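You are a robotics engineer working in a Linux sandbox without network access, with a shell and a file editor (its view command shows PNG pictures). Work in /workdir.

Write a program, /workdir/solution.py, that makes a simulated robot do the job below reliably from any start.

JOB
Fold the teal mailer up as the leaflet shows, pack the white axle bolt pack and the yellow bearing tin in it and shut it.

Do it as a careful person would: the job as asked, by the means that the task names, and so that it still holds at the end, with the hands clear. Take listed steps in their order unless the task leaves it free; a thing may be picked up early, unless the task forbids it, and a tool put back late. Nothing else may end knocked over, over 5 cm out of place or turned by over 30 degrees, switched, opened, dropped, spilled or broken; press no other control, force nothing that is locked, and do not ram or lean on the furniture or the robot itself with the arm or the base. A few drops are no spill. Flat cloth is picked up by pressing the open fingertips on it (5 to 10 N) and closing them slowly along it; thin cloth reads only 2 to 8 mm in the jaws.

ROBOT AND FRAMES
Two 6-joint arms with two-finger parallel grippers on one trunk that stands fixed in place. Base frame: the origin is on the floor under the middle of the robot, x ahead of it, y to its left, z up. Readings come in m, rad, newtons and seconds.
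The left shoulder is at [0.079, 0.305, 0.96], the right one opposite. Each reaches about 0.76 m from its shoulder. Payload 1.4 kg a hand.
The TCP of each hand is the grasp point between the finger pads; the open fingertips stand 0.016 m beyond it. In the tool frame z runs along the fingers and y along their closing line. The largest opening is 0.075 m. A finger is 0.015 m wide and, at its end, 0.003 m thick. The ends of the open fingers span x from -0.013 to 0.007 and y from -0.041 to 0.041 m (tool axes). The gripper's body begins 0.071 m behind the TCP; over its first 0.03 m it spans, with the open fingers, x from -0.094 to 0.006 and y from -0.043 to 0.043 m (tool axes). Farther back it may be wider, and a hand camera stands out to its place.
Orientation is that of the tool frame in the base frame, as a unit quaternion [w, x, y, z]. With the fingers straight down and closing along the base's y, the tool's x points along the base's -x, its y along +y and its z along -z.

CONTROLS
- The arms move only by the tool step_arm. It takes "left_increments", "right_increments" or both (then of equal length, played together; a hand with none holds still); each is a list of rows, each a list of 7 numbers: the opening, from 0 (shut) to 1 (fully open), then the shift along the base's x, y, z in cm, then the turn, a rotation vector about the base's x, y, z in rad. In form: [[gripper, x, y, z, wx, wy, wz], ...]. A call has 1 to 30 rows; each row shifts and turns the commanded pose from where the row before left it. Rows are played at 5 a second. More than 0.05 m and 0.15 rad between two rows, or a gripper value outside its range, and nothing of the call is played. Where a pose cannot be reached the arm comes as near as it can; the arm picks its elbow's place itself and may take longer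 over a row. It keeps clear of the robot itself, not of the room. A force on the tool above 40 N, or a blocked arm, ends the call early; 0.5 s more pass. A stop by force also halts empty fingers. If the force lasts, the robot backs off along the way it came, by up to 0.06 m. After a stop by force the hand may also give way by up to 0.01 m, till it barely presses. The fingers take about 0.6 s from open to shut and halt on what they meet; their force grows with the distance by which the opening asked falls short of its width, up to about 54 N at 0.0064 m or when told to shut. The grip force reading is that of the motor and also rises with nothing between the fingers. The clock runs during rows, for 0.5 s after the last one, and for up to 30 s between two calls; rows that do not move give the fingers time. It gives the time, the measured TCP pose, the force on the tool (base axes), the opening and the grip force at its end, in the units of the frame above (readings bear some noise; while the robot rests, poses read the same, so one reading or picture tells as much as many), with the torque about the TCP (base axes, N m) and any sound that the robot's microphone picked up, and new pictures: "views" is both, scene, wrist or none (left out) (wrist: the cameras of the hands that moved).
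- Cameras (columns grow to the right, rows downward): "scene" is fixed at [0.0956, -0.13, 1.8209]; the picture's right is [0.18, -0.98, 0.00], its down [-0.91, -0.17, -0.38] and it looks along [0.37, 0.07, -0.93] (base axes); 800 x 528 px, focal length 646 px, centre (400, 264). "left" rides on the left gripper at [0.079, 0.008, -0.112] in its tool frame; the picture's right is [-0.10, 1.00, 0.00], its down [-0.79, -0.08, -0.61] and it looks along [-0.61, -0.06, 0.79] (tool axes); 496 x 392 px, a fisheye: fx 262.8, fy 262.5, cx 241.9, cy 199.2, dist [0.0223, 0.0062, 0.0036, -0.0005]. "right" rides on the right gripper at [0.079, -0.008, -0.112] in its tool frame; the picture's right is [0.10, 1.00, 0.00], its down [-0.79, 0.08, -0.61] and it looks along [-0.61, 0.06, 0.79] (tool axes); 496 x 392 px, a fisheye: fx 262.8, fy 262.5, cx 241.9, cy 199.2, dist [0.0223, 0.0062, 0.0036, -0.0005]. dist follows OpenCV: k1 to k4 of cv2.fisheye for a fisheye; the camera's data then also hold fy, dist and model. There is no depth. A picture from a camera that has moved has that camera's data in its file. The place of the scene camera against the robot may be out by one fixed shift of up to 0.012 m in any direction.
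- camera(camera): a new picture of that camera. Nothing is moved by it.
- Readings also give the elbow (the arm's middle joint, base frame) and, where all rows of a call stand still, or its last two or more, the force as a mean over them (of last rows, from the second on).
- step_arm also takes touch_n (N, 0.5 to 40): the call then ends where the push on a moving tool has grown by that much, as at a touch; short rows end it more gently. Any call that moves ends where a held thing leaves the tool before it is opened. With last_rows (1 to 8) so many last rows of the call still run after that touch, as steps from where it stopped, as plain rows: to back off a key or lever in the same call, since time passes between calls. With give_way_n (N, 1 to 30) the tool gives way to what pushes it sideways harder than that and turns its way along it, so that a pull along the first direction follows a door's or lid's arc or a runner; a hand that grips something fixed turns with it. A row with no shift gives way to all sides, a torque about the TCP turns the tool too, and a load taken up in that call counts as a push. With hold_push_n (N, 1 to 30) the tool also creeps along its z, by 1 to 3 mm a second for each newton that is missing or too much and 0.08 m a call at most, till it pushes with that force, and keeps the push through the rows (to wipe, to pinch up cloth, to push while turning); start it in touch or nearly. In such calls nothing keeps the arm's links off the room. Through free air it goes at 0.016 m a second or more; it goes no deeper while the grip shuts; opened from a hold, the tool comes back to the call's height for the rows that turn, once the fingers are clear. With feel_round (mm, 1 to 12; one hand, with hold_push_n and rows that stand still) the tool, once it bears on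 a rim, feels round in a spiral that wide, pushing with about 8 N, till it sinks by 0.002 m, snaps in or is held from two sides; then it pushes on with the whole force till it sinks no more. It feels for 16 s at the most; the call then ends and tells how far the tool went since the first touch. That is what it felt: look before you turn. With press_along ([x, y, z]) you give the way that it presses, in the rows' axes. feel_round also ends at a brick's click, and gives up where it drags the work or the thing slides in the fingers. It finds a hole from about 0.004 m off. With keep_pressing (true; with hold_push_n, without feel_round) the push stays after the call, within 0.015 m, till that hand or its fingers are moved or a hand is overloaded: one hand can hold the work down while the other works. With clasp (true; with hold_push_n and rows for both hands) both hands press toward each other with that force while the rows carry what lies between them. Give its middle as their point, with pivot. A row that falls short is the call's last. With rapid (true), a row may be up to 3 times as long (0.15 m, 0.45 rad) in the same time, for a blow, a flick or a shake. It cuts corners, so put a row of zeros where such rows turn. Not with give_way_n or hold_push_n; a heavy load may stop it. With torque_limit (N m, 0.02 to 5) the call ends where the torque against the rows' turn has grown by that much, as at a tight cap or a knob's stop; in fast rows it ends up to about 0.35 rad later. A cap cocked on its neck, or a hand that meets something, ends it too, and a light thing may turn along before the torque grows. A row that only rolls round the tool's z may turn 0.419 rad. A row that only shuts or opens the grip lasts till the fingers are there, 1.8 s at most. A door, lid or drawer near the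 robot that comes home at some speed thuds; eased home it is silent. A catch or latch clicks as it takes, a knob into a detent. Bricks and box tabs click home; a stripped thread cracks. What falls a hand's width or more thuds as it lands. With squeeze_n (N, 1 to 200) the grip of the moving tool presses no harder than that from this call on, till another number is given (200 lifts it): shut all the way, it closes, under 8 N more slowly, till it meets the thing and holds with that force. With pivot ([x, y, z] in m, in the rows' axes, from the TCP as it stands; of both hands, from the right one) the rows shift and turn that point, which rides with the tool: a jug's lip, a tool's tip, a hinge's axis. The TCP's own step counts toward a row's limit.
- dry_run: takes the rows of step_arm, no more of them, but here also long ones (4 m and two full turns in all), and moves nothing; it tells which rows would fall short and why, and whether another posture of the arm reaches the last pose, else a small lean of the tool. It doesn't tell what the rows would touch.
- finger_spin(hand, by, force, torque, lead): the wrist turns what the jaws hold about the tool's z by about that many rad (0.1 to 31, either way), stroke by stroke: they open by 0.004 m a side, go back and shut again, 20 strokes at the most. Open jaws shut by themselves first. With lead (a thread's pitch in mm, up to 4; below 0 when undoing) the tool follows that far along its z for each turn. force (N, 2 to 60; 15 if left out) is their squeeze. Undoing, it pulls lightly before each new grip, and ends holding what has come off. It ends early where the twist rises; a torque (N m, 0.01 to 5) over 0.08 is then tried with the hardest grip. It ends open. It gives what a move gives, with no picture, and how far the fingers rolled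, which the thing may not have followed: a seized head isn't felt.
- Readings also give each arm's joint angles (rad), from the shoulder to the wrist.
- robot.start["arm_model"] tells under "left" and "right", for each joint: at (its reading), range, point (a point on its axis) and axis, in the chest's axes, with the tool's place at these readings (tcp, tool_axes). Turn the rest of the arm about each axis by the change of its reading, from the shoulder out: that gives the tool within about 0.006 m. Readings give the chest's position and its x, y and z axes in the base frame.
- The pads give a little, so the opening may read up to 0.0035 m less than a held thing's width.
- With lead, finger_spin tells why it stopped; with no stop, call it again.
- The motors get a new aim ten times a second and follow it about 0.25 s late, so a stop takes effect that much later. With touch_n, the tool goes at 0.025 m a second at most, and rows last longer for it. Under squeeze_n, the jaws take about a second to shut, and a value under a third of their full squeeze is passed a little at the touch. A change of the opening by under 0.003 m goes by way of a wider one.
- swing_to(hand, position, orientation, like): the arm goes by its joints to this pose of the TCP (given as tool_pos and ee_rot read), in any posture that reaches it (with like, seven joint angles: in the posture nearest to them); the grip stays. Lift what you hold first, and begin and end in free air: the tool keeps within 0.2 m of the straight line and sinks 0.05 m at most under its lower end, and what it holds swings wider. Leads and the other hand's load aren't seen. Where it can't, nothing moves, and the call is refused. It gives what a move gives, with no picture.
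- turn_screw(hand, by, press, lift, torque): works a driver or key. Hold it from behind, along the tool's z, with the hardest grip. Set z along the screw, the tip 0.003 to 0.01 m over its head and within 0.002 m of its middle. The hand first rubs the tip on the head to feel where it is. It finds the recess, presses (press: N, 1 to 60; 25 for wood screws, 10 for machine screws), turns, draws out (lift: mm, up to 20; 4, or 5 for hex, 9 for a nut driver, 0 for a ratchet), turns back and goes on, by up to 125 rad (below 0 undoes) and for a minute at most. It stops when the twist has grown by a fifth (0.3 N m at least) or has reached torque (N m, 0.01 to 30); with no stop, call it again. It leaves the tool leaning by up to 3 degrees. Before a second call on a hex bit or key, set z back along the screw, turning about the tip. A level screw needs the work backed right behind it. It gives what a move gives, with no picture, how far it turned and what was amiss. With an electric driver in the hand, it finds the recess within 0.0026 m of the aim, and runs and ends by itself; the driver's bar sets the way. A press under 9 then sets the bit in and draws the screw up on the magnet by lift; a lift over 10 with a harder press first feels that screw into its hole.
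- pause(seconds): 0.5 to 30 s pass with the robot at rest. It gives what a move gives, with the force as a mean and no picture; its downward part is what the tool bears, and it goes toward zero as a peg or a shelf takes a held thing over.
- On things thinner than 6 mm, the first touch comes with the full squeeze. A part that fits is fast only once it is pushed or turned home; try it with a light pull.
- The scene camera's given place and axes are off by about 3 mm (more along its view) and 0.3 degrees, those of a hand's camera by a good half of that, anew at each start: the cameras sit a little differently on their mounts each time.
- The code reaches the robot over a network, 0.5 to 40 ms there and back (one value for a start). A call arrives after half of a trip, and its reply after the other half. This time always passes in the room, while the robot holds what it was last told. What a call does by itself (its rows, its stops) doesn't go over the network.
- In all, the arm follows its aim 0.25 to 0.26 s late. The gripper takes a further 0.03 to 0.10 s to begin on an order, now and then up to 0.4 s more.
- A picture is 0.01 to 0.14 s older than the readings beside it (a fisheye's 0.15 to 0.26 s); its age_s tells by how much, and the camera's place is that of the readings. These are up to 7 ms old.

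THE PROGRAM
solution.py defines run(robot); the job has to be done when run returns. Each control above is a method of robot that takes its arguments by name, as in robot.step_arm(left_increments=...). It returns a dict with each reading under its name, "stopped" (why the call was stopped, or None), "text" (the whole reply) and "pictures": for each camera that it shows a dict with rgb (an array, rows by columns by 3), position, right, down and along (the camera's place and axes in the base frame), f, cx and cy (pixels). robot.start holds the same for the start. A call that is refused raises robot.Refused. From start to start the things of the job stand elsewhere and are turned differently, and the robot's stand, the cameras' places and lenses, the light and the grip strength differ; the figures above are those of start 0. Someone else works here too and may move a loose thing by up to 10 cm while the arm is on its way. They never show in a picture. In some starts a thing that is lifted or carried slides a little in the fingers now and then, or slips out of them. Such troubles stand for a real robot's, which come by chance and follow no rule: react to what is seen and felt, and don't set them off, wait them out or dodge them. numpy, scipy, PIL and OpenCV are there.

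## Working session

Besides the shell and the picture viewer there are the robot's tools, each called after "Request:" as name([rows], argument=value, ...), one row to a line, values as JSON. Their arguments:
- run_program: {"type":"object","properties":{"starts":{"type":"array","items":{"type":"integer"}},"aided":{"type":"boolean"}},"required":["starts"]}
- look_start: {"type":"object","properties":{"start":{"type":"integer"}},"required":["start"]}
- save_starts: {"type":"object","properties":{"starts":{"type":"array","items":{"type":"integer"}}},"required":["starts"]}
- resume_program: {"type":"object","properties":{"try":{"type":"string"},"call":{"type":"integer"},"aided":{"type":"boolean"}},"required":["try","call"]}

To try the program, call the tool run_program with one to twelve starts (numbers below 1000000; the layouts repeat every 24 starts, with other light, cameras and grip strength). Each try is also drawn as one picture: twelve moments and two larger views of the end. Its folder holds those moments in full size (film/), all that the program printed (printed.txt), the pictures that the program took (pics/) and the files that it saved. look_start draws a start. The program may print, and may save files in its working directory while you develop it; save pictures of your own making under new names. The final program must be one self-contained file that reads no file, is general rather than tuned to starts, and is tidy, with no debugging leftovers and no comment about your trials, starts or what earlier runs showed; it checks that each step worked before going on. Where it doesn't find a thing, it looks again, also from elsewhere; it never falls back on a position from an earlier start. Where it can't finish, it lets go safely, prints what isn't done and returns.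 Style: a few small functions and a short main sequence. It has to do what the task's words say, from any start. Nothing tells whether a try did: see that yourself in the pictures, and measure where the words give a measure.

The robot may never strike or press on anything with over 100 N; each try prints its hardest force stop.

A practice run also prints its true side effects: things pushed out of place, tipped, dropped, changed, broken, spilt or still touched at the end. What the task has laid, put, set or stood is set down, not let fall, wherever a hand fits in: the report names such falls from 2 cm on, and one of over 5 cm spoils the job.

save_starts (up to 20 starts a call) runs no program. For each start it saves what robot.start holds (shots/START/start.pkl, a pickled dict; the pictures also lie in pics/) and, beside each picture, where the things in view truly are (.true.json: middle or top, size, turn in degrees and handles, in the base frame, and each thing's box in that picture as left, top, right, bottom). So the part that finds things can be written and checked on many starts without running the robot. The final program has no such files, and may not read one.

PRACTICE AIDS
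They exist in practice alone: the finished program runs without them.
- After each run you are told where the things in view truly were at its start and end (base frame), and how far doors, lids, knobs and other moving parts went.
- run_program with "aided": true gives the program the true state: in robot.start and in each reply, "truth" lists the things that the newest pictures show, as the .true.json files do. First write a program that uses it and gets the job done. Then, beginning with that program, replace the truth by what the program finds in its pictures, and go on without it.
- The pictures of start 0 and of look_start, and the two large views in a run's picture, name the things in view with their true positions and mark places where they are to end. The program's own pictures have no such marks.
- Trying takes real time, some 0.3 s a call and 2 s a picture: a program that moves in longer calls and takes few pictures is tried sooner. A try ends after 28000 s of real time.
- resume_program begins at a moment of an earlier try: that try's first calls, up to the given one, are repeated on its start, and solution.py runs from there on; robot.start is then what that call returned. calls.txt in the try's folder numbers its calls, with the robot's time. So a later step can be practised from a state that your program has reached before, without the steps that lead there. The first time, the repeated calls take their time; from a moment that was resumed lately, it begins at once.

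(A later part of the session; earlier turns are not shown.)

```bash
cd /workdir; cat src/10_geometry.py src/20_arms.py src/35_plan.py src/40_cell.py
```

```text
import re
from typing import NamedTuple

import cv2
import numpy as np
from scipy.linalg import block_diag
from scipy.spatial import KDTree
from scipy.spatial.transform import Rotation

# Lengths are in mm and angles in degrees; only the Arms class speaks the robot's units.
# The box frame sits on the table under the middle of the mailer's floor:
# u runs to the right side wall, v to the lid, w up.
U, V, W = np.eye(3)
HANDS = ("left", "right")
SIDE = {"left": -1, "right": 1}
TABLE = 740.0
CARD = 3.0
JAW = 75.0
TIP = 16.0


# ---------------------------------------------------------------- geometry

def unit(v):
    v = np.asarray(v, float)
    return v / np.linalg.norm(v)


def sin(a):
    return np.sin(np.radians(a))


def cos(a):
    return np.cos(np.radians(a))


def wrap(a, period=360):
    return (a + period / 2) % period - period / 2


def pose(R=np.eye(3), p=(0, 0, 0)):
    T = np.eye(4)
    T[:3, :3], T[:3, 3] = R, p
    return T


def turn(axis, angle, about=(0, 0, 0)):
    """The rotation by angle round the line through about."""
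    x, y, z = unit(axis)
    K = np.array([[0, -z, y], [z, 0, -x], [-y, x, 0]])
    R = np.eye(3) + sin(angle) * K + (1 - cos(angle)) * K @ K
    return pose(R, about - R @ about)


def shift(*p):
    return pose(p=np.ravel(p))


def inverse(T):
    return pose(T[:3, :3].T, -T[:3, :3].T @ T[:3, 3])


def apply(T, points):
    return np.asarray(points, float) @ T[:3, :3].T + T[:3, 3]


def on_table(x, y, yaw):
    return shift(x, y, TABLE) @ turn(W, yaw)


def yaw_of(T):
    return np.degrees(np.arctan2(T[1, 0], T[0, 0]))


def rotvec(R):
    return Rotation.from_matrix(R[:3, :3]).as_rotvec()


def nudged(T, twist):
    """T shifted by twist[:3] and turned in place by the rotation vector twist[3:]."""
    return pose(Rotation.from_rotvec(twist[3:], degrees=True).as_matrix() @ T[:3, :3], T[:3, 3] + twist[:3])


def difference(A, B):
    """The twist that takes B to A."""
    return np.r_[A[:3, 3] - B[:3, 3], np.degrees(rotvec(A @ inverse(B)))]


# ---------------------------------------------------------------- the mailer

def mirrored(half):
    return half + [(-u, v) for u, v in half[::-1]]


def build_panels():
    """name: (parent, a point of the crease, the way outward, outline), all as the blank lies flat."""
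    panels = {
        "floor": (None, (0, 0), (0, 1), mirrored([(98, -61.5), (98, 61.5)])),
        "front": ("floor", (0, -61.5), (0, -1),
                  mirrored([(0.1, -110), (7.5, -113), (11, -120.5), (95, -120.5), (95, -61.5)])),
        "back": ("floor", (0, 61.5), (0, 1), mirrored([(95, 61.5), (95, 120.5)])),
        "lid": ("back", (0, 120.5), (0, 1), mirrored([(88.5, 120.5), (88.5, 240)])),
        "tuck": ("lid", (0, 240), (0, 1),
                 mirrored([(82.5, 240), (82.5, 273), (80, 282.5), (72.5, 290), (63, 292.5)])),
    }
    ear = [(95, 64.5), (152, 64.5), (152, 102), (129, 116), (95, 118.5)]
    wing = [(87, 122.5), (99, 127), (112, 138), (126, 154), (137.5, 175), (137.5, 217), (87, 234)]
    for side, s in SIDE.items():
        for name, parent, u0, outline in (
                ("front ear", "front", 95, [(u, -v) for u, v in ear]),
                ("back ear", "back", 95, ear),
                ("wing", "lid", 87, wing),
                ("outer", "floor", 98, [(98, -61.5), (157.3, -61.5), (157.3, 61.5), (98, 61.5)]),
                ("top", side + " outer", 157.3, [(157.3, -58.5), (164, -58.5), (164, 58.5), (157.3, 58.5)]),
                ("inner", side + " top", 164, [(164, -58), (221.5, -55), (221.5, 55), (164, 58)])):
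            panels[f"{side} {name}"] = (parent, (s * u0, 0), (s, 0), [(s * u, v) for u, v in outline])
    return panels


PANELS = build_panels()


def panel_poses(folds):
    """For each panel the map from the flat blank (w = 0 in the middle of the card) to the box frame."""
    poses = {"floor": shift(0, 0, CARD / 2)}
    for name, (parent, crease, out, _) in PANELS.items():
        if parent:
            poses[name] = poses[parent] @ turn((out[1], -out[0], 0), folds.get(name, 0), np.array([*crease, 0.]))
    return poses


# ---------------------------------------------------------------- the arms

JOINT_STIFFNESS = (80, 80, 70, 13, 12, 12)
LEAST_CHANGE = 3.1  # a smaller change of the opening would go by way of a wider one


def joints(hand, T):
    """The joint angles (rad) for a tool pose and the places of elbow and wrist, or None."""
    s, x, z = -SIDE[hand], T[:3, 0], T[:3, 2]
    upper, fore = 264.0, 252.2
    wrist, base = T[:3, 3] - 166 * z - 44.5 * x, np.array([60, 300 * s, 960.])
    swing = np.arctan2(wrist[1] - base[1], wrist[0] - base[0])
    out = np.array([np.cos(swing), np.sin(swing), 0])
    across = np.array([-out[1], out[0], 0])
    link = unit(z - across * (z @ across))
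    knuckle, shoulder = wrist - 74 * link, base + 20 * out
    reach, rise = (knuckle - shoulder) @ out, (knuckle - shoulder)[2]
    span = np.hypot(reach, rise)
    if span >= upper + fore:
        return None
    up = np.arctan2(rise, reach) + np.arccos(np.clip((upper ** 2 + span ** 2 - fore ** 2) / (2 * upper * span), -1, 1))
    elbow = shoulder + upper * (np.cos(up) * out + np.sin(up) * W)
    down = np.arctan2((knuckle - elbow)[2], (knuckle - elbow) @ out)
    x0 = np.cross(across, link)
    q = [-s * swing, np.pi / 2 - up, up - down + .2405,
         wrap(down - np.arctan2(link[2], link @ out), 2 * np.pi) - .2405,
         np.pi / 2 + s * np.arcsin(np.clip(z @ across, -1, 1)),
         -s * np.arctan2(x @ np.cross(z, x0), x @ x0)]
    return np.array(q), (elbow, knuckle, wrist)


def joint_axes(hand, T):
    """Each joint's axis as (direction, point), from the shoulder to the wrist."""
    found = joints(hand, T)
    if found is None:
        return [(W, T[:3, 3])] * 6
    elbow, knuckle, wrist = found[1]
    base = np.array([60, -300 * SIDE[hand], 960.])
    across = unit(np.cross(W, wrist - base))
    return [(W, base), (across, base), (across, elbow), (across, knuckle),
            (unit(np.cross(across, wrist - knuckle)), wrist), (T[:3, 2], wrist)]


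def straining(hand, T, force, point):
    """What to command so that the soft arm stands at T and exerts force (N) at point."""
    twist = np.zeros(6)
    for (axis, origin), stiffness in zip(joint_axes(hand, T), JOINT_STIFFNESS):
        angle = np.cross(point - origin, force) @ axis / 1000 / stiffness
        twist += angle * np.r_[np.cross(axis, T[:3, 3] - origin), np.degrees(axis)]
    return nudged(T, twist)


def attitude(toward, lean, camera):
    """Fingers down, the hand leaning by lean to the azimuth toward, its camera to the azimuth camera."""
    upright = pose(np.array([[cos(camera), sin(camera), 0], [sin(camera), -cos(camera), 0], [0, 0, -1]]))
    return turn((-sin(toward), cos(toward), 0), lean) @ upright


def tip_at(point, A, offset=0.0):
    """The tool pose with attitude A whose fingertip, offset along the closing line, is at point."""
    return shift(point) @ A @ shift(0, -offset, -TIP)


class Stop(NamedTuple):
    """A waypoint: the tool's pose, the opening, and the force (N) to exert at a point of the tool."""
    pose: np.ndarray
    opening: float = 0
    force: tuple = (0, 0, 0)
    point: tuple = (0, 0, TIP)

    @property
    def tip(self):
        return apply(self.pose, (0, 0, TIP))

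    def moved(self, T):
        return self._replace(pose=T @ self.pose, force=T[:3, :3] @ self.force)

    def plus(self, *force):
        return self._replace(force=np.add(self.force, force))

    def eased(self):
        return self._replace(force=(0, 0, 0))

    def raised(self, height):
        return self._replace(pose=shift(0, 0, height) @ self.pose, force=(0, 0, 0))

    def mirrored(self):
        flip_u, flip_y = np.diag([-1, 1, 1, 1]), np.diag([1, -1, 1, 1])
        return Stop(flip_u @ self.pose @ flip_y, self.opening, flip_u[:3, :3] @ self.force, flip_y[:3, :3] @ self.point)


def at(point, A, opening=0, finger=0, force=(0, 0, 0)):
    """The waypoint with a fingertip at point: finger is 1 or -1 along the closing line, or 0 for the middle."""
    offset = finger * opening / 2
    return Stop(tip_at(point, A, offset), opening, force, (0, offset, TIP))


def between(A, B, t):
    R = Rotation.from_rotvec(t * rotvec(B @ inverse(A))).as_matrix() @ A[:3, :3]
    return pose(R, A[:3, 3] + t * (B[:3, 3] - A[:3, 3]))


class Arms:
    """Moves the hands along lists of (pose, opening) and keeps track of what was commanded."""

    def __init__(self, robot):
        self.robot, self.reply, self.resting, self.clicks = robot, robot.start, True, 0
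        self.aim = {h: self.tool(h) for h in HANDS}
        self.opening = {h: min(JAW, self.width(h)) for h in HANDS}
        self.unsure = set()

    def tool(self, hand):
        w, x, y, z = self.reply[hand + "_ee_rot"]
        return pose(Rotation.from_quat([x, y, z, w]).as_matrix(), 1000 * np.array(self.reply[hand + "_tool_pos"]))

    def width(self, hand):
        return 1000 * self.reply[hand + "_width"]

    def rows(self, ways, step):
        """Cuts the ways into short steps; the hands pass their waypoints together."""
        rows = {h: [(self.aim[h], self.opening[h])] for h in ways}
        for i in range(max(map(len, ways.values()))):
            goals = {h: way[i] if i < len(way) else rows[h][-1] for h, way in ways.items()}
            legs = [difference(T, rows[h][-1][0]) for h, (T, _) in goals.items()]
            n = int((np.linalg.norm(np.reshape(legs, (-1, 2, 3)), axis=2) / (step, min(8, .38 * step))).max()) + 1
            for h, (T, opening) in goals.items():
                start, before = rows[h][-1]
                opening = before if abs(opening - before) < LEAST_CHANGE else opening
                rows[h] += [(between(start, T, (k + 1) / n), opening) for k in range(n)]
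        return {h: r[1:] for h, r in rows.items()}

    def increments(self, hand, rows):
        before = [self.aim[hand]] + [T for T, _ in rows]
        steps = [(difference(T, A), opening) for (T, opening), A in zip(rows, before)]
        return [[float(opening / JAW), *map(float, d[:3] / 10), *map(float, np.radians(d[3:]))] for d, opening in steps]

    def play(self, rows, **options):
        """Plays up to 30 of the rows, takes those that were played off the lists and gives the reply's text."""
        increments = {h + "_increments": self.increments(h, r[:30]) for h, r in rows.items()}
        self.reply, self.resting = self.robot.step_arm(**increments, **options), False
        text = self.reply["text"]
        self.clicks += text.count("click")
        cut = re.search(r"(?:stopped in|out of reach[^\n]*?) row (\d+)", text)
        played = int(cut.group(1)) if cut else 30
        for h, r in rows.items():
            before, last = ([self.aim[h]] + [T for T, _ in r[:played]])[-2:]
            if f"{h} hand out of reach" in text:
                last = between(before, last, .5)
                self.unsure.add(h)
            self.aim[h], self.opening[h] = last, r[:played][-1][1]
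            del r[:played]
        return text

    def move(self, ways, step=35, **options):
        """Plays the ways, step mm a row; tells whether they were played to the end."""
        rows, retries = self.rows(ways, step), 3
        while any(rows.values()):
            text = self.play(rows, **options)
            if self.reply["stopped"]:
                remaining = {h: rows.get(h) or [(self.aim[h], self.opening[h])] for h in HANDS}
                self.aim, retries = {h: self.tool(h) for h in HANDS}, retries - 1
                if retries < 0 or not re.search("left the tool|was blocked", text):
                    return False
                rows = self.rows(remaining, step)
            elif "out of reach" in text:
                return False
        return True

    def regain(self, hand):
        """For a hand in free air: tells whether its aim is off or in doubt, and then aims from where it is."""
        astray = hand in self.unsure or np.linalg.norm(difference(self.aim[hand], self.tool(hand))) > 16
        if astray:
            self.aim[hand] = self.tool(hand)
            self.unsure.discard(hand)
        return astray

    def wait(self, seconds):
        self.reply, self.resting = self.robot.pause(seconds=seconds), True

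    def settle(self):
        if not self.resting:
            self.wait(.6)


# ---------------------------------------------------------------- maps of the table

class Item(NamedTuple):
    name: str
    hand: str
    colour: str
    outline: list
    height: float

    @property
    def solid(self):
        return np.array([(x, y, z) for x, y in self.outline for z in (0, self.height)])


PACK = Item("white axle bolt pack", "right", "red", mirrored([(45, -22), (45, 22)]), 22)
TIN = Item("yellow bearing tin", "left", "yellow", [(27.5 * cos(a), 27.5 * sin(a)) for a in range(0, 360, 20)], 21)
GRID = 2.0
MAP_X, MAP_Y = np.arange(100, 900, GRID), np.arange(-760, 640, GRID)


def panel_solids(folds):
    return [apply(T, [(u, v, 0) for u, v in PANELS[name][3]]) for name, T in panel_poses(folds).items()]


class Map:
    """A picture redrawn onto the table top, with its colours told apart from that of the wood."""

    def __init__(self, view):
        self.eye = view.camera[:3, 3]
        x, y = np.meshgrid(MAP_X, MAP_Y, indexing="ij")
        pixels = view.pixels(np.dstack([x, y, 0 * x + TABLE]))
        self.seen = view.sample(view.hidden, pixels, 1) == 0
        r, g, b = np.moveaxis(np.log(view.sample(view.rgb, pixels) + 6), 2, 0)
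        warm = self.seen & (r > g) & (g > b + .18)
        red, yellow = (c - np.median(c[warm] if warm.any() else c) for c in (r - g, g - b))
        self.teal = view.sample(view.teal, pixels) > .08
        self.wood = (red < .2) & (yellow > -.13) & (yellow < .25) & ~self.teal
        self.marks = {"red": red > .33, "yellow": (yellow > .35) & (red < .25)}

    def front_edge(self):
        """The x at which the table top begins."""
        bare = (self.seen & ~self.teal)[:, abs(MAP_Y) < 420]
        share = (self.wood[:, abs(MAP_Y) < 420] & bare).sum(1) / (bare.sum(1) + 1)
        return MAP_X[np.cumsum((share - .5) * bare.any(1))[MAP_X < 450].argmin()]

    def silhouette(self, solids, place, half):
        shape = np.zeros((2 * half + 1, 2 * half + 1), np.uint8)
        for solid in solids:
            rays = apply(on_table(*place), solid) - self.eye
            shadow = self.eye[:2] + rays[:, :2] * (TABLE - self.eye[2]) / np.minimum(rays[:, 2:], -1)
            corners = ((shadow - place[:2])[:, ::-1] / GRID + half).clip(-999, 999)
            cv2.fillConvexPoly(shape, cv2.convexHull(np.int32(8 * corners)), 1, shift=3)
        return shape

    def match(self, mask, solids, around, radius, yaws):
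        """How well (up to 1) and at which x, y and yaw the solids' silhouette covers the mask best."""
        score = np.float32(np.where(mask, 1, -1) * self.seen)
        near = np.hypot(MAP_X[:, None] - around[0], MAP_Y - around[1]) < radius
        half = int(max(np.linalg.norm(solid, axis=1).max() for solid in solids) / GRID) + 20
        best = (-1, np.array([*around, 0]))
        for yaw in yaws:
            shape = self.silhouette(solids, np.array([*around, yaw]), half)
            template = 2 * np.float32(shape) - cv2.dilate(shape, np.ones((9, 9)))
            fit = near * cv2.filter2D(score, -1, template, borderType=cv2.BORDER_CONSTANT) / abs(template).sum()
            i, j = np.unravel_index(fit.argmax(), fit.shape)
            if fit[i, j] > best[0]:
                best = (fit[i, j], np.array([MAP_X[i], MAP_Y[j], yaw]))
        return best

    def mailer(self, folds, around, radius, yaws):
        solids = panel_solids(folds)
        _, place = self.match(self.teal, solids, around, radius, yaws)
        quality, place = self.match(self.teal, solids, place[:2], 40, place[2] + np.arange(-4, 5))
        return place if quality > .4 else None

    def item(self, item):
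        """The item's x, y and yaw, or None."""
        marks = cv2.morphologyEx(np.uint8(self.marks[item.colour] & self.seen), cv2.MORPH_CLOSE, np.ones((9, 9)))
        _, _, stats, centres = cv2.connectedComponentsWithStats(marks)
        seeds = [(MAP_X[int(i)], MAP_Y[int(j)]) for (j, i), area in zip(centres[1:], stats[1:, 4])
                 if area * GRID ** 2 > (150 if item is PACK else 1200) and 230 < MAP_X[int(i)] < 780]
        mask, yaws = ~self.wood & ~self.teal, np.arange(0, 180, 6) if item is PACK else [0]
        fits = [self.match(mask, [item.solid], seed, 45, yaws) for seed in seeds]
        fits = [self.match(mask, [item.solid], p[:2], 12, p[2] + np.arange(-4, 5, 2)) for _, p in fits]
        quality, place = max(fits, key=lambda fit: fit[0], default=(0, None))
        self.quality = quality  # dev
        return place if quality > .6 else None


# ---------------------------------------------------------------- what is known of hands and mailer

# One Kalman filter holds each arm's errors (joint zeros, foot, camera seat),
# the scene camera's shift, and the mailer's x, y and yaw.
ARM_SPREAD = [.6, .6, .8, 4, 3, 4.5, 16, 16, 9, 2, 2, 2]
PART = {"left": slice(0, 12), "right": slice(12, 24), "scene": slice(24, 27), "mailer": slice(27, 30)}
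PICTURE_NOISE = np.diag([1, 1, 1, .3, .3, .3]) ** 2
TOP = shift(0, 0, TABLE)


class Trouble(Exception):
    """A step has failed for good."""


class Cell:
    """The robot and the mailer: moves in true poses and learns from every picture."""

    def __init__(self, arms):
        self.arms, self.folds, self.edge, self.load = arms, {}, None, None
        self.state = np.zeros(30)
        self.spread = np.diag(np.array(2 * ARM_SPREAD + [8, 8, 8, 1, 1, 1], float) ** 2)
        for hand in HANDS:
            T = tip_at((400, -200 * SIDE[hand], 850), attitude(0, 0, 180))
            self.learn(self.effect(hand, T, T[:3, 3])[:3], np.zeros(3), np.eye(3) / 5 ** 2)

    @property
    def place(self):
        return self.state[PART["mailer"]]

    @property
    def box(self):
        return on_table(*self.place)

    @property
    def bench(self):
        """The x at which the mailer is worked on."""
        return max(398, self.edge + 100)

    def effect(self, hand, T, about):
        """How the arm's errors shift and turn the hand's camera round a point."""
        H = np.zeros((6, len(self.state)))
        turns = [np.r_[np.radians(np.cross(axis, about - point)), axis] for axis, point in joint_axes(hand, T)]
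        H[:, PART[hand]] = np.c_[np.transpose(turns), np.eye(6, 3), np.r_[T[:3, :3], np.zeros((3, 3))]]
        return H

    def learn(self, H, miss, known):
        gain = self.spread @ H.T @ np.linalg.solve(known @ H @ self.spread @ H.T + np.eye(len(H)), known)
        self.state = self.state + gain @ miss
        self.spread = self.spread - gain @ H @ self.spread

    def truly(self, hand, T):
        """Where the tool is when it reads T."""
        errors = self.state[PART[hand]]
        for (axis, point), angle in list(zip(joint_axes(hand, T), errors))[::-1]:
            T = turn(axis, angle, point) @ T
        return shift(errors[6:9]) @ T

    def reading_for(self, hand, wanted):
        T = wanted
        for _ in range(3):
            T = nudged(T, difference(wanted, self.truly(hand, T)))
        return T

    def tool(self, hand):
        return self.truly(hand, self.arms.tool(hand))

    def here(self, hand, opening=0, frame=None):
        """The waypoint at which the hand stands, in the box frame unless another is named."""
        return Stop(inverse(self.box if frame is None else frame) @ self.tool(hand), opening)

    def command(self, hand, stop):
        T = self.reading_for(hand, stop.pose)
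        return straining(hand, T, stop.force, apply(T, stop.point)), stop.opening

    def go(self, ways, step=35, frame=None, **options):
        """Moves the hands along lists of waypoints, which are given in the box frame unless another is named."""
        frame = self.box if frame is None else frame
        return self.arms.move({h: [self.command(h, stop.moved(frame)) for stop in way] for h, way in ways.items()},
                              step, **options)

    def fly(self, ways, frame=None):
        """Like go, for ways that end in free air; makes sure that the hands get there."""
        arrived = self.go(ways, frame=frame)
        self.arms.settle()
        if any([self.arms.regain(hand) for hand in ways]) or not arrived:
            self.go({hand: way[-1:] for hand, way in ways.items()}, frame=frame)

    def insist(self, stops, axes, slack, frame=None):
        """Leads the hands on till their fingertips lag by less than slack along the axes; gives the leads."""
        leads = {hand: np.zeros(3) for hand in stops}
        for _ in range(3):
            lags = {hand: (stop.tip - self.here(hand, 0, frame).tip) * axes for hand, stop in stops.items()}
            if max(map(np.linalg.norm, lags.values())) < slack:
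                break
            leads = {hand: leads[hand] + lags[hand].clip(-20, 20) for hand in stops}
            self.go({hand: [stop.moved(shift(leads[hand]))] * 2 for hand, stop in stops.items()}, 10, frame)
        return leads

    def grip(self, hand, opening, **options):
        self.arms.move({hand: [(self.arms.aim[hand], opening)]}, **options)

    def view(self, camera):
        self.arms.settle()
        view = View(self.arms.robot.camera(camera=camera)["pictures"][camera])
        seat = shift(self.state[PART[camera]][-3:])
        if camera in HANDS:
            seat = self.tool(camera) @ seat @ inverse(self.arms.tool(camera))
        view.camera = seat @ view.camera
        for hand in HANDS:
            hide_hand(view, hand, self.tool(hand), self.arms.width(hand), hand == camera)
        return view

    def moved(self, distance, angle, place=None):
        """Notes that the mailer may have moved by about so much, from its last place or from the given one."""
        part = PART["mailer"]
        self.state[part] = self.place if place is None else place
        self.spread[part, part] += np.diag([distance, distance, angle]) ** 2

    def fit(self, camera, view, expected, loose, doubted):
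        """The model drawn onto a view, as fit_mailer gives it, after a scan of each doubted crease."""
        seen, folds = self.box, dict(self.folds)
        loose = {**dict.fromkeys(self.folds, 1.5), **dict.fromkeys(doubted, 4), **loose}
        for sharp in (False, True)[:1 + bool(doubted)]:
            for name in doubted:
                folds[name] = scan_crease(view, seen, folds, name, self.folds.get(name, 0), sharp)
            reaches = REACHES[-4:] if sharp else REACHES[3 * (camera == "scene"):]
            seen, folds, share, known = fit_mailer(view, self.box, seen, folds, expected, loose, reaches)
        return seen, folds, share, known

    def look(self, camera, loose={}, doubted=()):
        """Fits the mailer in a new picture, with these creases loose or in doubt; tells whether it fits."""
        view = self.view(camera)
        if camera in HANDS:
            H, noise = -self.effect(camera, self.arms.tool(camera), self.box[:3, 3]), PICTURE_NOISE
        else:
            H, noise = -np.eye(6, 3) @ np.eye(30)[PART["scene"]], 4 * PICTURE_NOISE
        H[:, PART["mailer"]] = np.eye(6)[:, (0, 1, 5)]
        expected = H @ self.spread @ H.T + 6 * PICTURE_NOISE
        seen, folds, share, known = self.fit(camera, view, expected, loose, doubted)
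        if share < .7:
            wide = 16 * expected + H[:, PART["mailer"]] @ np.diag([20, 20, 6]) ** 2 @ H[:, PART["mailer"]].T
            again = self.fit(camera, view, wide, loose, doubted)
            if again[2] > max(.7, share + .1):
                (seen, folds, share, known), expected = again, wide
                self.moved(10, 3)
        self.note(camera, view, seen, folds, share)  # dev
        if share > .5:
            whole = difference(seen, self.box)
            miss = whole + np.linalg.solve(known + 1e-6 * np.eye(6), np.linalg.solve(expected, whole))
            self.learn(H, miss, np.linalg.solve(known @ noise + np.eye(6), known))
            self.folds = folds
        return share > .5

    def track(self, camera, loose={}, doubted=()):
        """Like look, but searches for the mailer where it has gone from its place or changed its shape."""
        if self.look(camera, loose, doubted):
            return
        known = self.state, self.spread
        standing = [name for name in ("back", "lid", "front") if name in self.folds and name not in doubted]
        for other in ("scene", *HANDS):
            found = Map(self.view(other)).mailer(self.folds, self.place[:2], 150, self.place[2] + np.arange(-48, 49, 6))
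            for place, doubts in ((found, doubted), (None, [*standing, *doubted])):
                self.state, self.spread = known[0].copy(), known[1].copy()
                self.moved(8, 3, place)
                if self.look(camera, loose, doubts) or other != camera and self.look(other, loose, doubts):
                    return
        raise Trouble("the mailer does not look as it should")

    def angle(self, camera, name, loose={}):
        """Measures a crease, whatever its angle may be."""
        self.track(camera, loose, [name])
        return self.folds[name]

    def shows(self, camera, folds):
        """Tells whether a new picture speaks for these folds rather than for the ones known so far."""
        view = self.view(camera)
        return cover(view, self.box, {**self.folds, **folds}) > cover(view, self.box, self.folds)

    def note(self, *what):  # dev
        pass  # dev
```

```bash
cd /workdir; cat src/50_touch.py src/60_fold.py; cat dev/all.py dev/ed.py
```

```text
# ---------------------------------------------------------------- fingers on card

def finger_corners(opening, finger):
    """Points along the edges of one finger, or of both for finger 0, in the tool frame."""
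    up = np.arange(0, 61, 2.)
    back, thick = (np.interp(up, (0, 10, 20, 40, 60), t) for t in ((-4, -13, -22, -38, -58), (3, 5, 7, 11, 17)))
    sides = [s * (opening / 2 + thick) for s in (-1, 1)] if finger == 0 else \
        [finger * (opening / 2 + t) for t in (0 * thick, thick)]
    return np.vstack([np.c_[x, y, TIP - up] for x in (back, 0 * up + 6) for y in sides])


def pushing(panel, folds, place, A, opening=0, finger=0, newtons=0, face=1):
    """The waypoint at which a finger rests against a panel's outer face (or -1: inner), its tip at that place."""
    T, tip = panel_poses(folds)[panel] * (1, 1, face, 1), np.array([0, finger * opening / 2, TIP])
    corners = finger_corners(opening, finger)
    local = apply(A, corners - tip) @ T[:3, :3] + (*place, 0)
    height = np.where(panel_at(local) >= 0, local[:, 2], -99)
    point = apply(T, (*place, -CARD / 2 - height.max()))
    return Stop(shift(point - apply(A, tip)) @ A, opening, newtons * T[:3, 2], corners[height.argmax()])


def scooping(panel, folds, place, A, opening, finger, depth, newtons):
    """The waypoint at which a panel's edge lies on the pad, depth from the fingertip."""
    T = panel_poses(folds)[panel]
    contact, normal = np.array([0, finger * opening / 2, TIP - depth]), -finger * A[:3, 1]
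    force = normal * newtons / max(normal @ T[:3, 2], .6)
    return Stop(shift(apply(T, (*place, -CARD / 2)) - apply(A, contact)) @ A, opening, force, contact)


def holding(place, A, opening=0, newtons=20):
    """The waypoint at which the fingertips press the card onto the table."""
    lowest = apply(A, finger_corners(opening, 0) - (0, 0, TIP))[:, 2].min()
    return at((*place, CARD - lowest), A, opening, 0, (0, 0, -newtons))


def press_down(cell, hand, hold):
    cell.go({hand: [hold.raised(10)]})
    cell.go({hand: [hold.raised(-2), hold]}, step=8)


def lift_off(cell, hand, hold, height=90):
    cell.go({hand: [hold.raised(-2), hold.raised(height)]}, step=20)


def sided(hand, *stops):
    """Waypoints laid out for the right hand on the right side, for this hand on its own side."""
    return [stop if hand == "right" else stop.mirrored() for stop in stops]


def other(hand):
    return HANDS[hand == "left"]


BESIDE = at((170, -40, 120), attitude(-10, 25, -45), 36)


def stand_by(cell, hands=HANDS):
    cell.fly({hand: sided(hand, BESIDE) for hand in hands})


def until(done, action, what, tries=3):
    """Repeats an action till its result is there."""
    for _ in range(tries):
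        action()
        if done():
            return
    raise Trouble(what)


# ---------------------------------------------------------------- front and back wall

def prying(angle, width, opening, newtons=0, lever=0):
    """The waypoint at which the hand, astride the front wall, has rocked by angle on its inner fingertip."""
    toe = np.array([40, -52, CARD])
    T = turn(U, -angle, toe) @ tip_at(toe, attitude(-90, 2.3, 0), -width / 2)
    return Stop(T, opening, (0, 0, -newtons), (0, lever, TIP))


def pry_front(cell):
    """Pinches the front wall between its edge and the floor and rocks it up, which leaves a gap under it."""
    cell.go({"right": [prying(0, 73, JAW).raised(h) for h in (40, 10)]})
    pressed = cell.go({"right": [prying(0, 73, JAW), prying(0, 73, JAW, 18, -8)]}, step=8)
    cell.say("pressed", ["right"], ["front"], -1)  # dev
    pinch = [prying(0, 70, 0, 18, lever) for lever in np.linspace(-8, -28, 12)]
    rocked = pressed and cell.go({"right": pinch}, squeeze_n=13)
    cell.say("shut", ["right"], ["front"], -1)  # dev
    rocked = rocked and cell.go({"right": [prying(26, 69, 0, 20, -36)] * 6}, step=5)
    cell.say("rocked", ["right"], ["front"], -1, "right")  # dev
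    free = prying(26 * rocked, JAW, JAW, 18 * rocked, -36)
    cell.go({"right": [free, free, free.eased(), prying(5, JAW, JAW).raised(40)]}, squeeze_n=200)
    cell.moved(3, 1)
    return rocked


def push_front(cell, low):
    """Slips a finger under the front wall and folds it: to upright while it lies low, else well past that."""
    hold, scoop = holding((-52, 5), attitude(180, 35, -110), 0, 16), attitude(-80, 38, 0)
    entry = [at((22, v, w), scoop, 40, 1) for v, w in ((-132, 40), (-132, 9), (-111, 8))]
    arc = [scooping("front", {"front": a}, (22, -120.5), scoop, 40, 1, 11, 5) for a in (22, 36, 50)]
    arc += [pushing("front", {"front": a}, (22, -108), attitude(toward, lean, 0), 40, 1, newtons)
            for a, toward, lean, newtons in ((65, -80, 38, 6), (82, -65, 36, 6), (100, -50, 32, 6), (120, -35, 29, 6),
                                             (136, -25, 28, 7), (146, -25, 28, 12))]
    arc = entry[1:] + arc[:6] if low else [entry[1].raised(6)] + arc
    retreat = [stop.eased() for stop in arc[-2:3:-1]]
    cell.go({"left": [hold.raised(80), hold.raised(70)], "right": [entry[0].raised(40), entry[0]]})
    press_down(cell, "left", hold)
    cell.go({"right": arc}, step=8)
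    cell.arms.wait(2 if low else 15)
    cell.say("held", HANDS, ["front"], 1, "right")  # dev
    cell.go({"right": retreat + [retreat[-1].raised(70)]}, step=10)
    lift_off(cell, "left", hold)
    cell.folds["front"] = 42 if low else 85
    cell.moved(8, 3)


def fold_front(cell):
    """Folds the front wall so far that it springs back to upright."""
    enough = 80
    for _ in range(10):
        cell.fly({"left": sided("left", BESIDE), "right": [prying(5, JAW, JAW).raised(70)]})
        angle = cell.angle("right", "front")
        if angle > enough:
            return stand_by(cell)
        if angle < 28 and misplacement(cell) > 1:
            rest(cell)
            lay_straight(cell)
        elif angle >= 28 or pry_front(cell):
            cell.track("right", {"front": 5})
            push_front(cell, angle < 37)
        enough = 73 if angle > 60 else enough
    raise Trouble("the front wall does not stand")


def outward(grip, angle):
    """A grip on the front wall that has leant it outward by angle."""
    return grip.moved(turn(U, angle, np.array([0, -61.5, CARD / 2])))


def take_front(cell, hand, lean=30, angle=86, height=30):
    """Grips the front wall beside the notch and holds it at that angle; gives the grip."""
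    grip, = sided(hand, outward(at((45, -61.5, height), attitude(0, lean, 0)), 90 - angle))
    hover = grip._replace(opening=36).raised(60)
    for _ in range(3):
        cell.fly({hand: [hover]})
        cell.track(hand, {"front": 3})
        cell.go({hand: [hover, hover.raised(-60)]})
        cell.grip(hand, 0)
        if 1 < cell.arms.width(hand) < 6:
            cell.folds["front"] = angle
            return grip
        let_go(cell, hand, grip)
    raise Trouble("the front wall could not be gripped")


def let_go(cell, hand, grip, height=70):
    grasp = grip._replace(opening=36)
    cell.go({hand: [grip, grasp, grasp, grasp.raised(height)]})


def slide_to(cell, hand, grip, y, yaw, newtons=0):
    """Slides the gripped mailer along the bench to y and yaw, and presses it down there."""
    place = (cell.bench, y, yaw)
    cell.go({hand: [grip.raised(2)]}, step=20, frame=on_table(*place))
    cell.go({hand: [grip, grip.plus(0, 0, -newtons)]}, step=8, frame=on_table(*place))
    cell.moved(4, 2, place)
    cell.look(hand, {"front": 3})


ROD = attitude(0, 70, -90)


def behind_lid(angle, newtons, radius=130, A=ROD, u=82, rub=0):
    """The waypoint at which the right hand's shut fingers, coming from the side, bear on the back of the lid."""
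    stop = at((u, 61.5 + radius * cos(angle), radius * sin(angle)), A)
    return stop.plus(*apply(turn(U, angle), (0, -rub, newtons)))


def reach_under_lid(cell):
    """Lays the mailer askew and, while the lid lies flat, tilts it by its front wall to get a finger under that."""
    grip = take_front(cell, "left")
    slide_to(cell, "left", grip, 25, -107)
    if cell.folds.get("back", 0) < 25:
        cell.go({"left": [grip.moved(turn(V, -12, np.array([-221.5, 0, 0])))],
                 "right": [at((180, 190, w), ROD) for w in (70, 23)]}, step=15)
        cell.go({"right": [at((78, 190, 23), ROD)]}, step=15)
        cell.say("under", HANDS, ["front", "back"], 0)  # dev
        cell.go({"left": [grip.raised(4)]}, step=8)
    else:
        cell.go({"right": [behind_lid(11, 0).moved(shift(100, 0, h)) for h in (50, 0)] + [behind_lid(11, 0)]})
    let_go(cell, "left", grip.raised(4))
    cell.say("free", HANDS, ["front", "back", "lid", "right wing"], 0, "right")  # dev


def raise_back(cell):
    """Lifts the back wall by the lid as far as the hand on the floor allows."""
    hold = holding((-28, 9), attitude(268, 26, 180), 0, 15)
    cell.go({"left": [hold.raised(80), hold.raised(25)]})
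    cell.go({"left": [hold.raised(-2), hold], "right": [behind_lid(11, 1)]}, step=6)
    cell.go({"right": [behind_lid(a, 2.3) for a in (28, 46, 64, 82, 95, 104)]}, step=10)
    cell.arms.wait(8)
    cell.say("raised", HANDS, ["back", "lid", "right wing"], 0, "scene")  # dev
    cell.go({"right": [behind_lid(a, 0) for a in (85, 60, 35)]}, step=12)
    lift_off(cell, "left", hold)
    cell.folds["back"] = 54
    cell.moved(6, 3)


def push_back(cell):
    """Folds the back wall well past upright, from where it springs back; rubbing down the lid keeps the mailer put."""
    hold = holding((-188, -5), attitude(190, 38, 190), 75, 16)
    arc = [behind_lid(a, n, r, attitude(0, lean, -90), 76, rub) for a, n, rub, r, lean in (
        (35, 0, 0, 125, 70), (55, 0, 0, 122, 70), (74, 1, .8, 116, 68), (90, 2, 1.8, 108, 65), (104, 2.7, 2.4, 98, 62),
        (118, 3.2, 2.6, 87, 58), (132, 4, 2, 78, 55), (146, 8, 0, 76, 52))]
    cell.go({"left": [hold.raised(90)]})
    press_down(cell, "left", hold)
    cell.go({"right": arc}, step=10)
    cell.arms.wait(15)
    cell.say("held", HANDS, ["back", "lid", "right wing", "left wing", "right back ear", "front"], 0, "scene")  # dev
    away = behind_lid(72, 0, 95)
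    cell.go({"right": [stop.eased() for stop in arc[:2:-1]] + [away, away.moved(shift(110, 0, 20))]}, step=15)
    lift_off(cell, "left", hold)
    cell.folds.update({"back": 88, "left back ear": -16, "right back ear": -16})


def fold_back(cell):
    for _ in range(4):
        reach_under_lid(cell)
        if cell.folds.get("back", 0) < 45:
            raise_back(cell)
            cell.track("left", {"front": 3, "back": 6, "lid": 4}, ["back"])
        if cell.folds["back"] > 30:
            push_back(cell)
        else:
            cell.go({"right": [behind_lid(30, 0).moved(shift(100, 0, 20))]})
        stand_by(cell)
        cell.moved(6, 3)
        cell.track("scene", {"lid": 2}, ["back"])
        cell.track("right", {"front": 3, "back": 4, "right front ear": 6, "right back ear": 6})
        if cell.folds["back"] > 80:
            return
    raise Trouble("the back wall does not stand")


# ---------------------------------------------------------------- ears and side walls

def nudge_back(cell, hand):
    """Drags the back wall upright again by its ear's upper edge; the crease's friction keeps it there."""
    A = attitude(-55, 54, -140)
    path = [at((87, v, w), A, force=force) for v, w, force in (
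        (20, 80, (0, 0, 0)), (50, 68, (0, 0, 0)), (50, 54, (0, 0, -3)), (30, 47, (0, -1.5, -3.5)), (22, 68, (0, 0, 0)))]
    cell.go({hand: sided(hand, path[0].moved(shift(70, 0, 0)), *path[:2])})
    cell.go({hand: sided(hand, *path[2:])}, step=8)
    cell.go({hand: sided(hand, path[-1].moved(shift(110, -20, 10)))})
    cell.folds["back"] = 88


def ear_push(wall, wall_angle, angle, newtons):
    """The waypoint at which the shut fingers have swept the wall's ear round by angle."""
    if wall == "front":
        place, A = (137, -84), attitude(5, 45, 5)
    else:
        toward, lean = (np.interp(angle, (90, 130), ends) for ends in ((-25, -38), (56, 65)))
        place, A = (139, 84), attitude(toward, lean, -120)
    ear = f"right {wall} ear"
    return pushing(ear, {wall: wall_angle, ear: angle}, place, A, 0, 0, newtons)


def fold_ear(cell, hand, wall):
    """Sweeps an ear round till it nearly lies against its wall, from where it springs back to square."""
    ear, wall_angle = f"{hand} {wall} ear", cell.folds[wall]
    start = cell.folds.get(ear, 0) - 22
    entry = ear_push(wall, wall_angle, start, 0)
    sweep = [ear_push(wall, wall_angle - (wall == "back") * max(0, a - 100) / 4, a, min(2, (a - start) / 30))
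             for a in np.arange(152, start, -20)[::-1]]
    cell.go({hand: sided(hand, entry.moved(shift(45, 0, 40)), entry.moved(shift(35, 0, 0)), entry)})
    cell.go({hand: sided(hand, *sweep)}, step=10)
    cell.arms.wait(10)
    cell.say("held", [hand], [wall, ear], 0, hand)  # dev
    back = [ear_push(wall, wall_angle, a, 0) for a in (140, 110, 75)]
    cell.go({hand: sided(hand, *back, back[-1].moved(shift(70, 0, 50)))}, step=20)
    cell.folds[ear] = 95
    if wall == "back" and other(hand) + " outer" not in cell.folds:
        cell.folds.update({"back": 73, hand + " wing": 10})


def side_attitude(lean):
    return turn(U, 24) @ attitude(0, lean, -90)


def side_push(outer, over, lean, opening, newtons):
    """The waypoint at which the inner finger pushes on the inner wall, which is bent over by that much."""
    folds = {"right outer": outer, "right top": over / 2, "right inner": over / 2}
    return pushing("right inner", folds, (203, -22), side_attitude(lean), opening, 1, newtons)


def rolling(over):
    """The waypoint at which one finger has turned the inner wall by over, the other one backing the outer wall."""
    top = min(90, .7 * over)
    T = panel_poses({"right outer": 90, "right top": top, "right inner": over - top})["right inner"]
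    inner, outer = apply(T, (204, -22, -CARD / 2)), np.array([100.5, -22, 22])
    gap = inner - outer
    lean = np.degrees(np.arctan2(gap[2], -gap[0])) * np.clip((185 - over) / 40, 0, 1) - np.clip(over - 150, 0, 10)
    force = (2.5 * T[:3, 0] + 4 * T[:3, 2]) * np.clip((175 - over) / 80, 0, 1)
    return at(inner, side_attitude(lean), np.linalg.norm(gap), 1, force)


def seat_tabs(cell, hand, grip):
    """Pinches the double wall and rocks the hand inward, which draws the inner wall down until its tabs click."""
    clicks = cell.arms.clicks
    for rocks in (((-8, 0), (-16, 5), (4, 0), (-20, 9)), ((6, 0), (-22, 11)), ((6, 0), (-24, 13))):
        for lean, push in rocks:
            cell.go({hand: sided(hand, *[at((94, -22, 22), side_attitude(lean), 0, 0, (0, 0, -push))] * 4)}, step=8)
            cell.say(f"seat {lean}", [hand], [hand + n for n in (" outer", " top", " inner")], SIDE[hand], hand if push else None)  # dev
        if cell.arms.clicks > clicks:
            break
        grip = outward(grip, 3)
        cell.go({other(hand): [grip.plus(0, 0, -12)]}, step=5)
    tip, free = cell.here(hand).tip, cell.here(hand, 40)
    upright, = sided(hand, at(tip * (SIDE[hand], 1, 1), side_attitude(0), 40))
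    cell.go({hand: [cell.here(hand), free, free, free, upright, upright.raised(90)]})


def raise_side(cell, hand, grip):
    """Tilts the mailer to get a finger under the side and lifts that against the ears; tells whether it stands."""
    holder = other(hand)
    pivot = -SIDE[hand] * (98 if cell.folds.get(holder + " outer") else 221.5)
    cell.go({holder: [grip.moved(turn(V, -SIDE[hand] * 10, np.array([pivot, 0, 0])))],
             hand: sided(hand, at((255, -22, 60), side_attitude(52)), at((255, -22, 20), side_attitude(52)))}, step=20)
    names = [hand + n for n in (" outer", " top", " inner", " front ear", " back ear")] + ["back", "front"]  # dev
    cell.say("tilted", HANDS, names[:3], 0, hand)  # dev
    cell.go({hand: sided(hand, at((188, -22, 20), side_attitude(52)))}, step=15)
    cell.go({holder: [grip, grip.plus(0, 0, -12)]}, step=8)
    cell.say("down", HANDS, names, 0, hand)  # dev
    if cell.miss(hand): cell.go({hand: sided(hand, at((255, -22, 20), side_attitude(52)), at((255, -22, 60), side_attitude(52)))})  # dev
    stages = ((22, 15, 52, 0, 1), (48, 18, 52, 0, 1.5), (72, 18, 52, 0, 1.8), (90, 25, 52, 30, 2.5),
              (91, 58, 48, 62, 3.5))
    cell.go({hand: sided(hand, *[side_push(*stage) for stage in stages])}, step=10)
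    cell.say("up", [hand], names, SIDE[hand], hand)  # dev
    if cell.shows(hand, {hand + " outer": 90, hand + " top": 35, hand + " inner": 15}):
        return True
    stand_by(cell, [hand])
    cell.moved(10, 3)
    cell.track(hand, {"front": 3, "back": 3})
    return False


def build_side(cell, hand):
    holder = other(hand)
    grip = take_front(cell, holder, 36)
    slide_to(cell, holder, grip, 0, -90, 12)
    cell.track(hand, {"front": 2, "back": 4, hand + " front ear": 6, hand + " back ear": 6})
    for wall in ("front", "back"):
        until(lambda: cell.angle(hand, f"{hand} {wall} ear", {wall: 5}) > 75, lambda: fold_ear(cell, hand, wall),
              f"the {hand} {wall} ear does not stay folded")
    nudge_back(cell, hand)
    cell.say("ears", HANDS, None, 0, hand)  # dev
    clicks = cell.arms.clicks
    grip = outward(grip, max(0, cell.folds["front"] - 88))
    if not any(raise_side(cell, hand, grip) for _ in range(3)):
        raise Trouble(f"the {hand} wall could not be lifted")
    cell.go({hand: sided(hand, *map(rolling, (85, 105, 125, 145, 160, 160)))}, step=6)
    cell.say("rolled", [hand], [hand + n for n in (" outer", " top", " inner")], SIDE[hand], hand)  # dev
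    seat_tabs(cell, hand, grip)
    let_go(cell, holder, grip)
    stand_by(cell)
    cell.say("side", [], None, 0, "scene")  # dev
    if cell.arms.clicks == clicks:
        raise Trouble(f"the {hand} wall's tabs did not click home")
    cell.folds.update({hand + " outer": 90, hand + " top": 82, hand + " inner": 98})
    cell.moved(5, 2)
    cell.track(hand, {"front": 3, "back": 3})
import glob as _g
for _f in sorted(_g.glob('/workdir/src/*.py'))+['/workdir/dev/check.py','/workdir/dev/lab.py']: exec(compile(open(_f).read(),_f,'exec'))
def sub(p,*pairs):
    p='/workdir/src/'+p if '/' not in p else p;s=open(p).read()
    for a,b in zip(pairs[::2],pairs[1::2]):
        assert a in s,(p,a);s=s.replace(a,b)
    open(p,'w').write(s)
def cut(p,a,b,new):
    p='/workdir/src/'+p if '/' not in p else p;s=open(p).read();i=s.index(a);j=s.index(b,i) if b else len(s)
    open(p,'w').write(s[:i]+new+s[j:])
```

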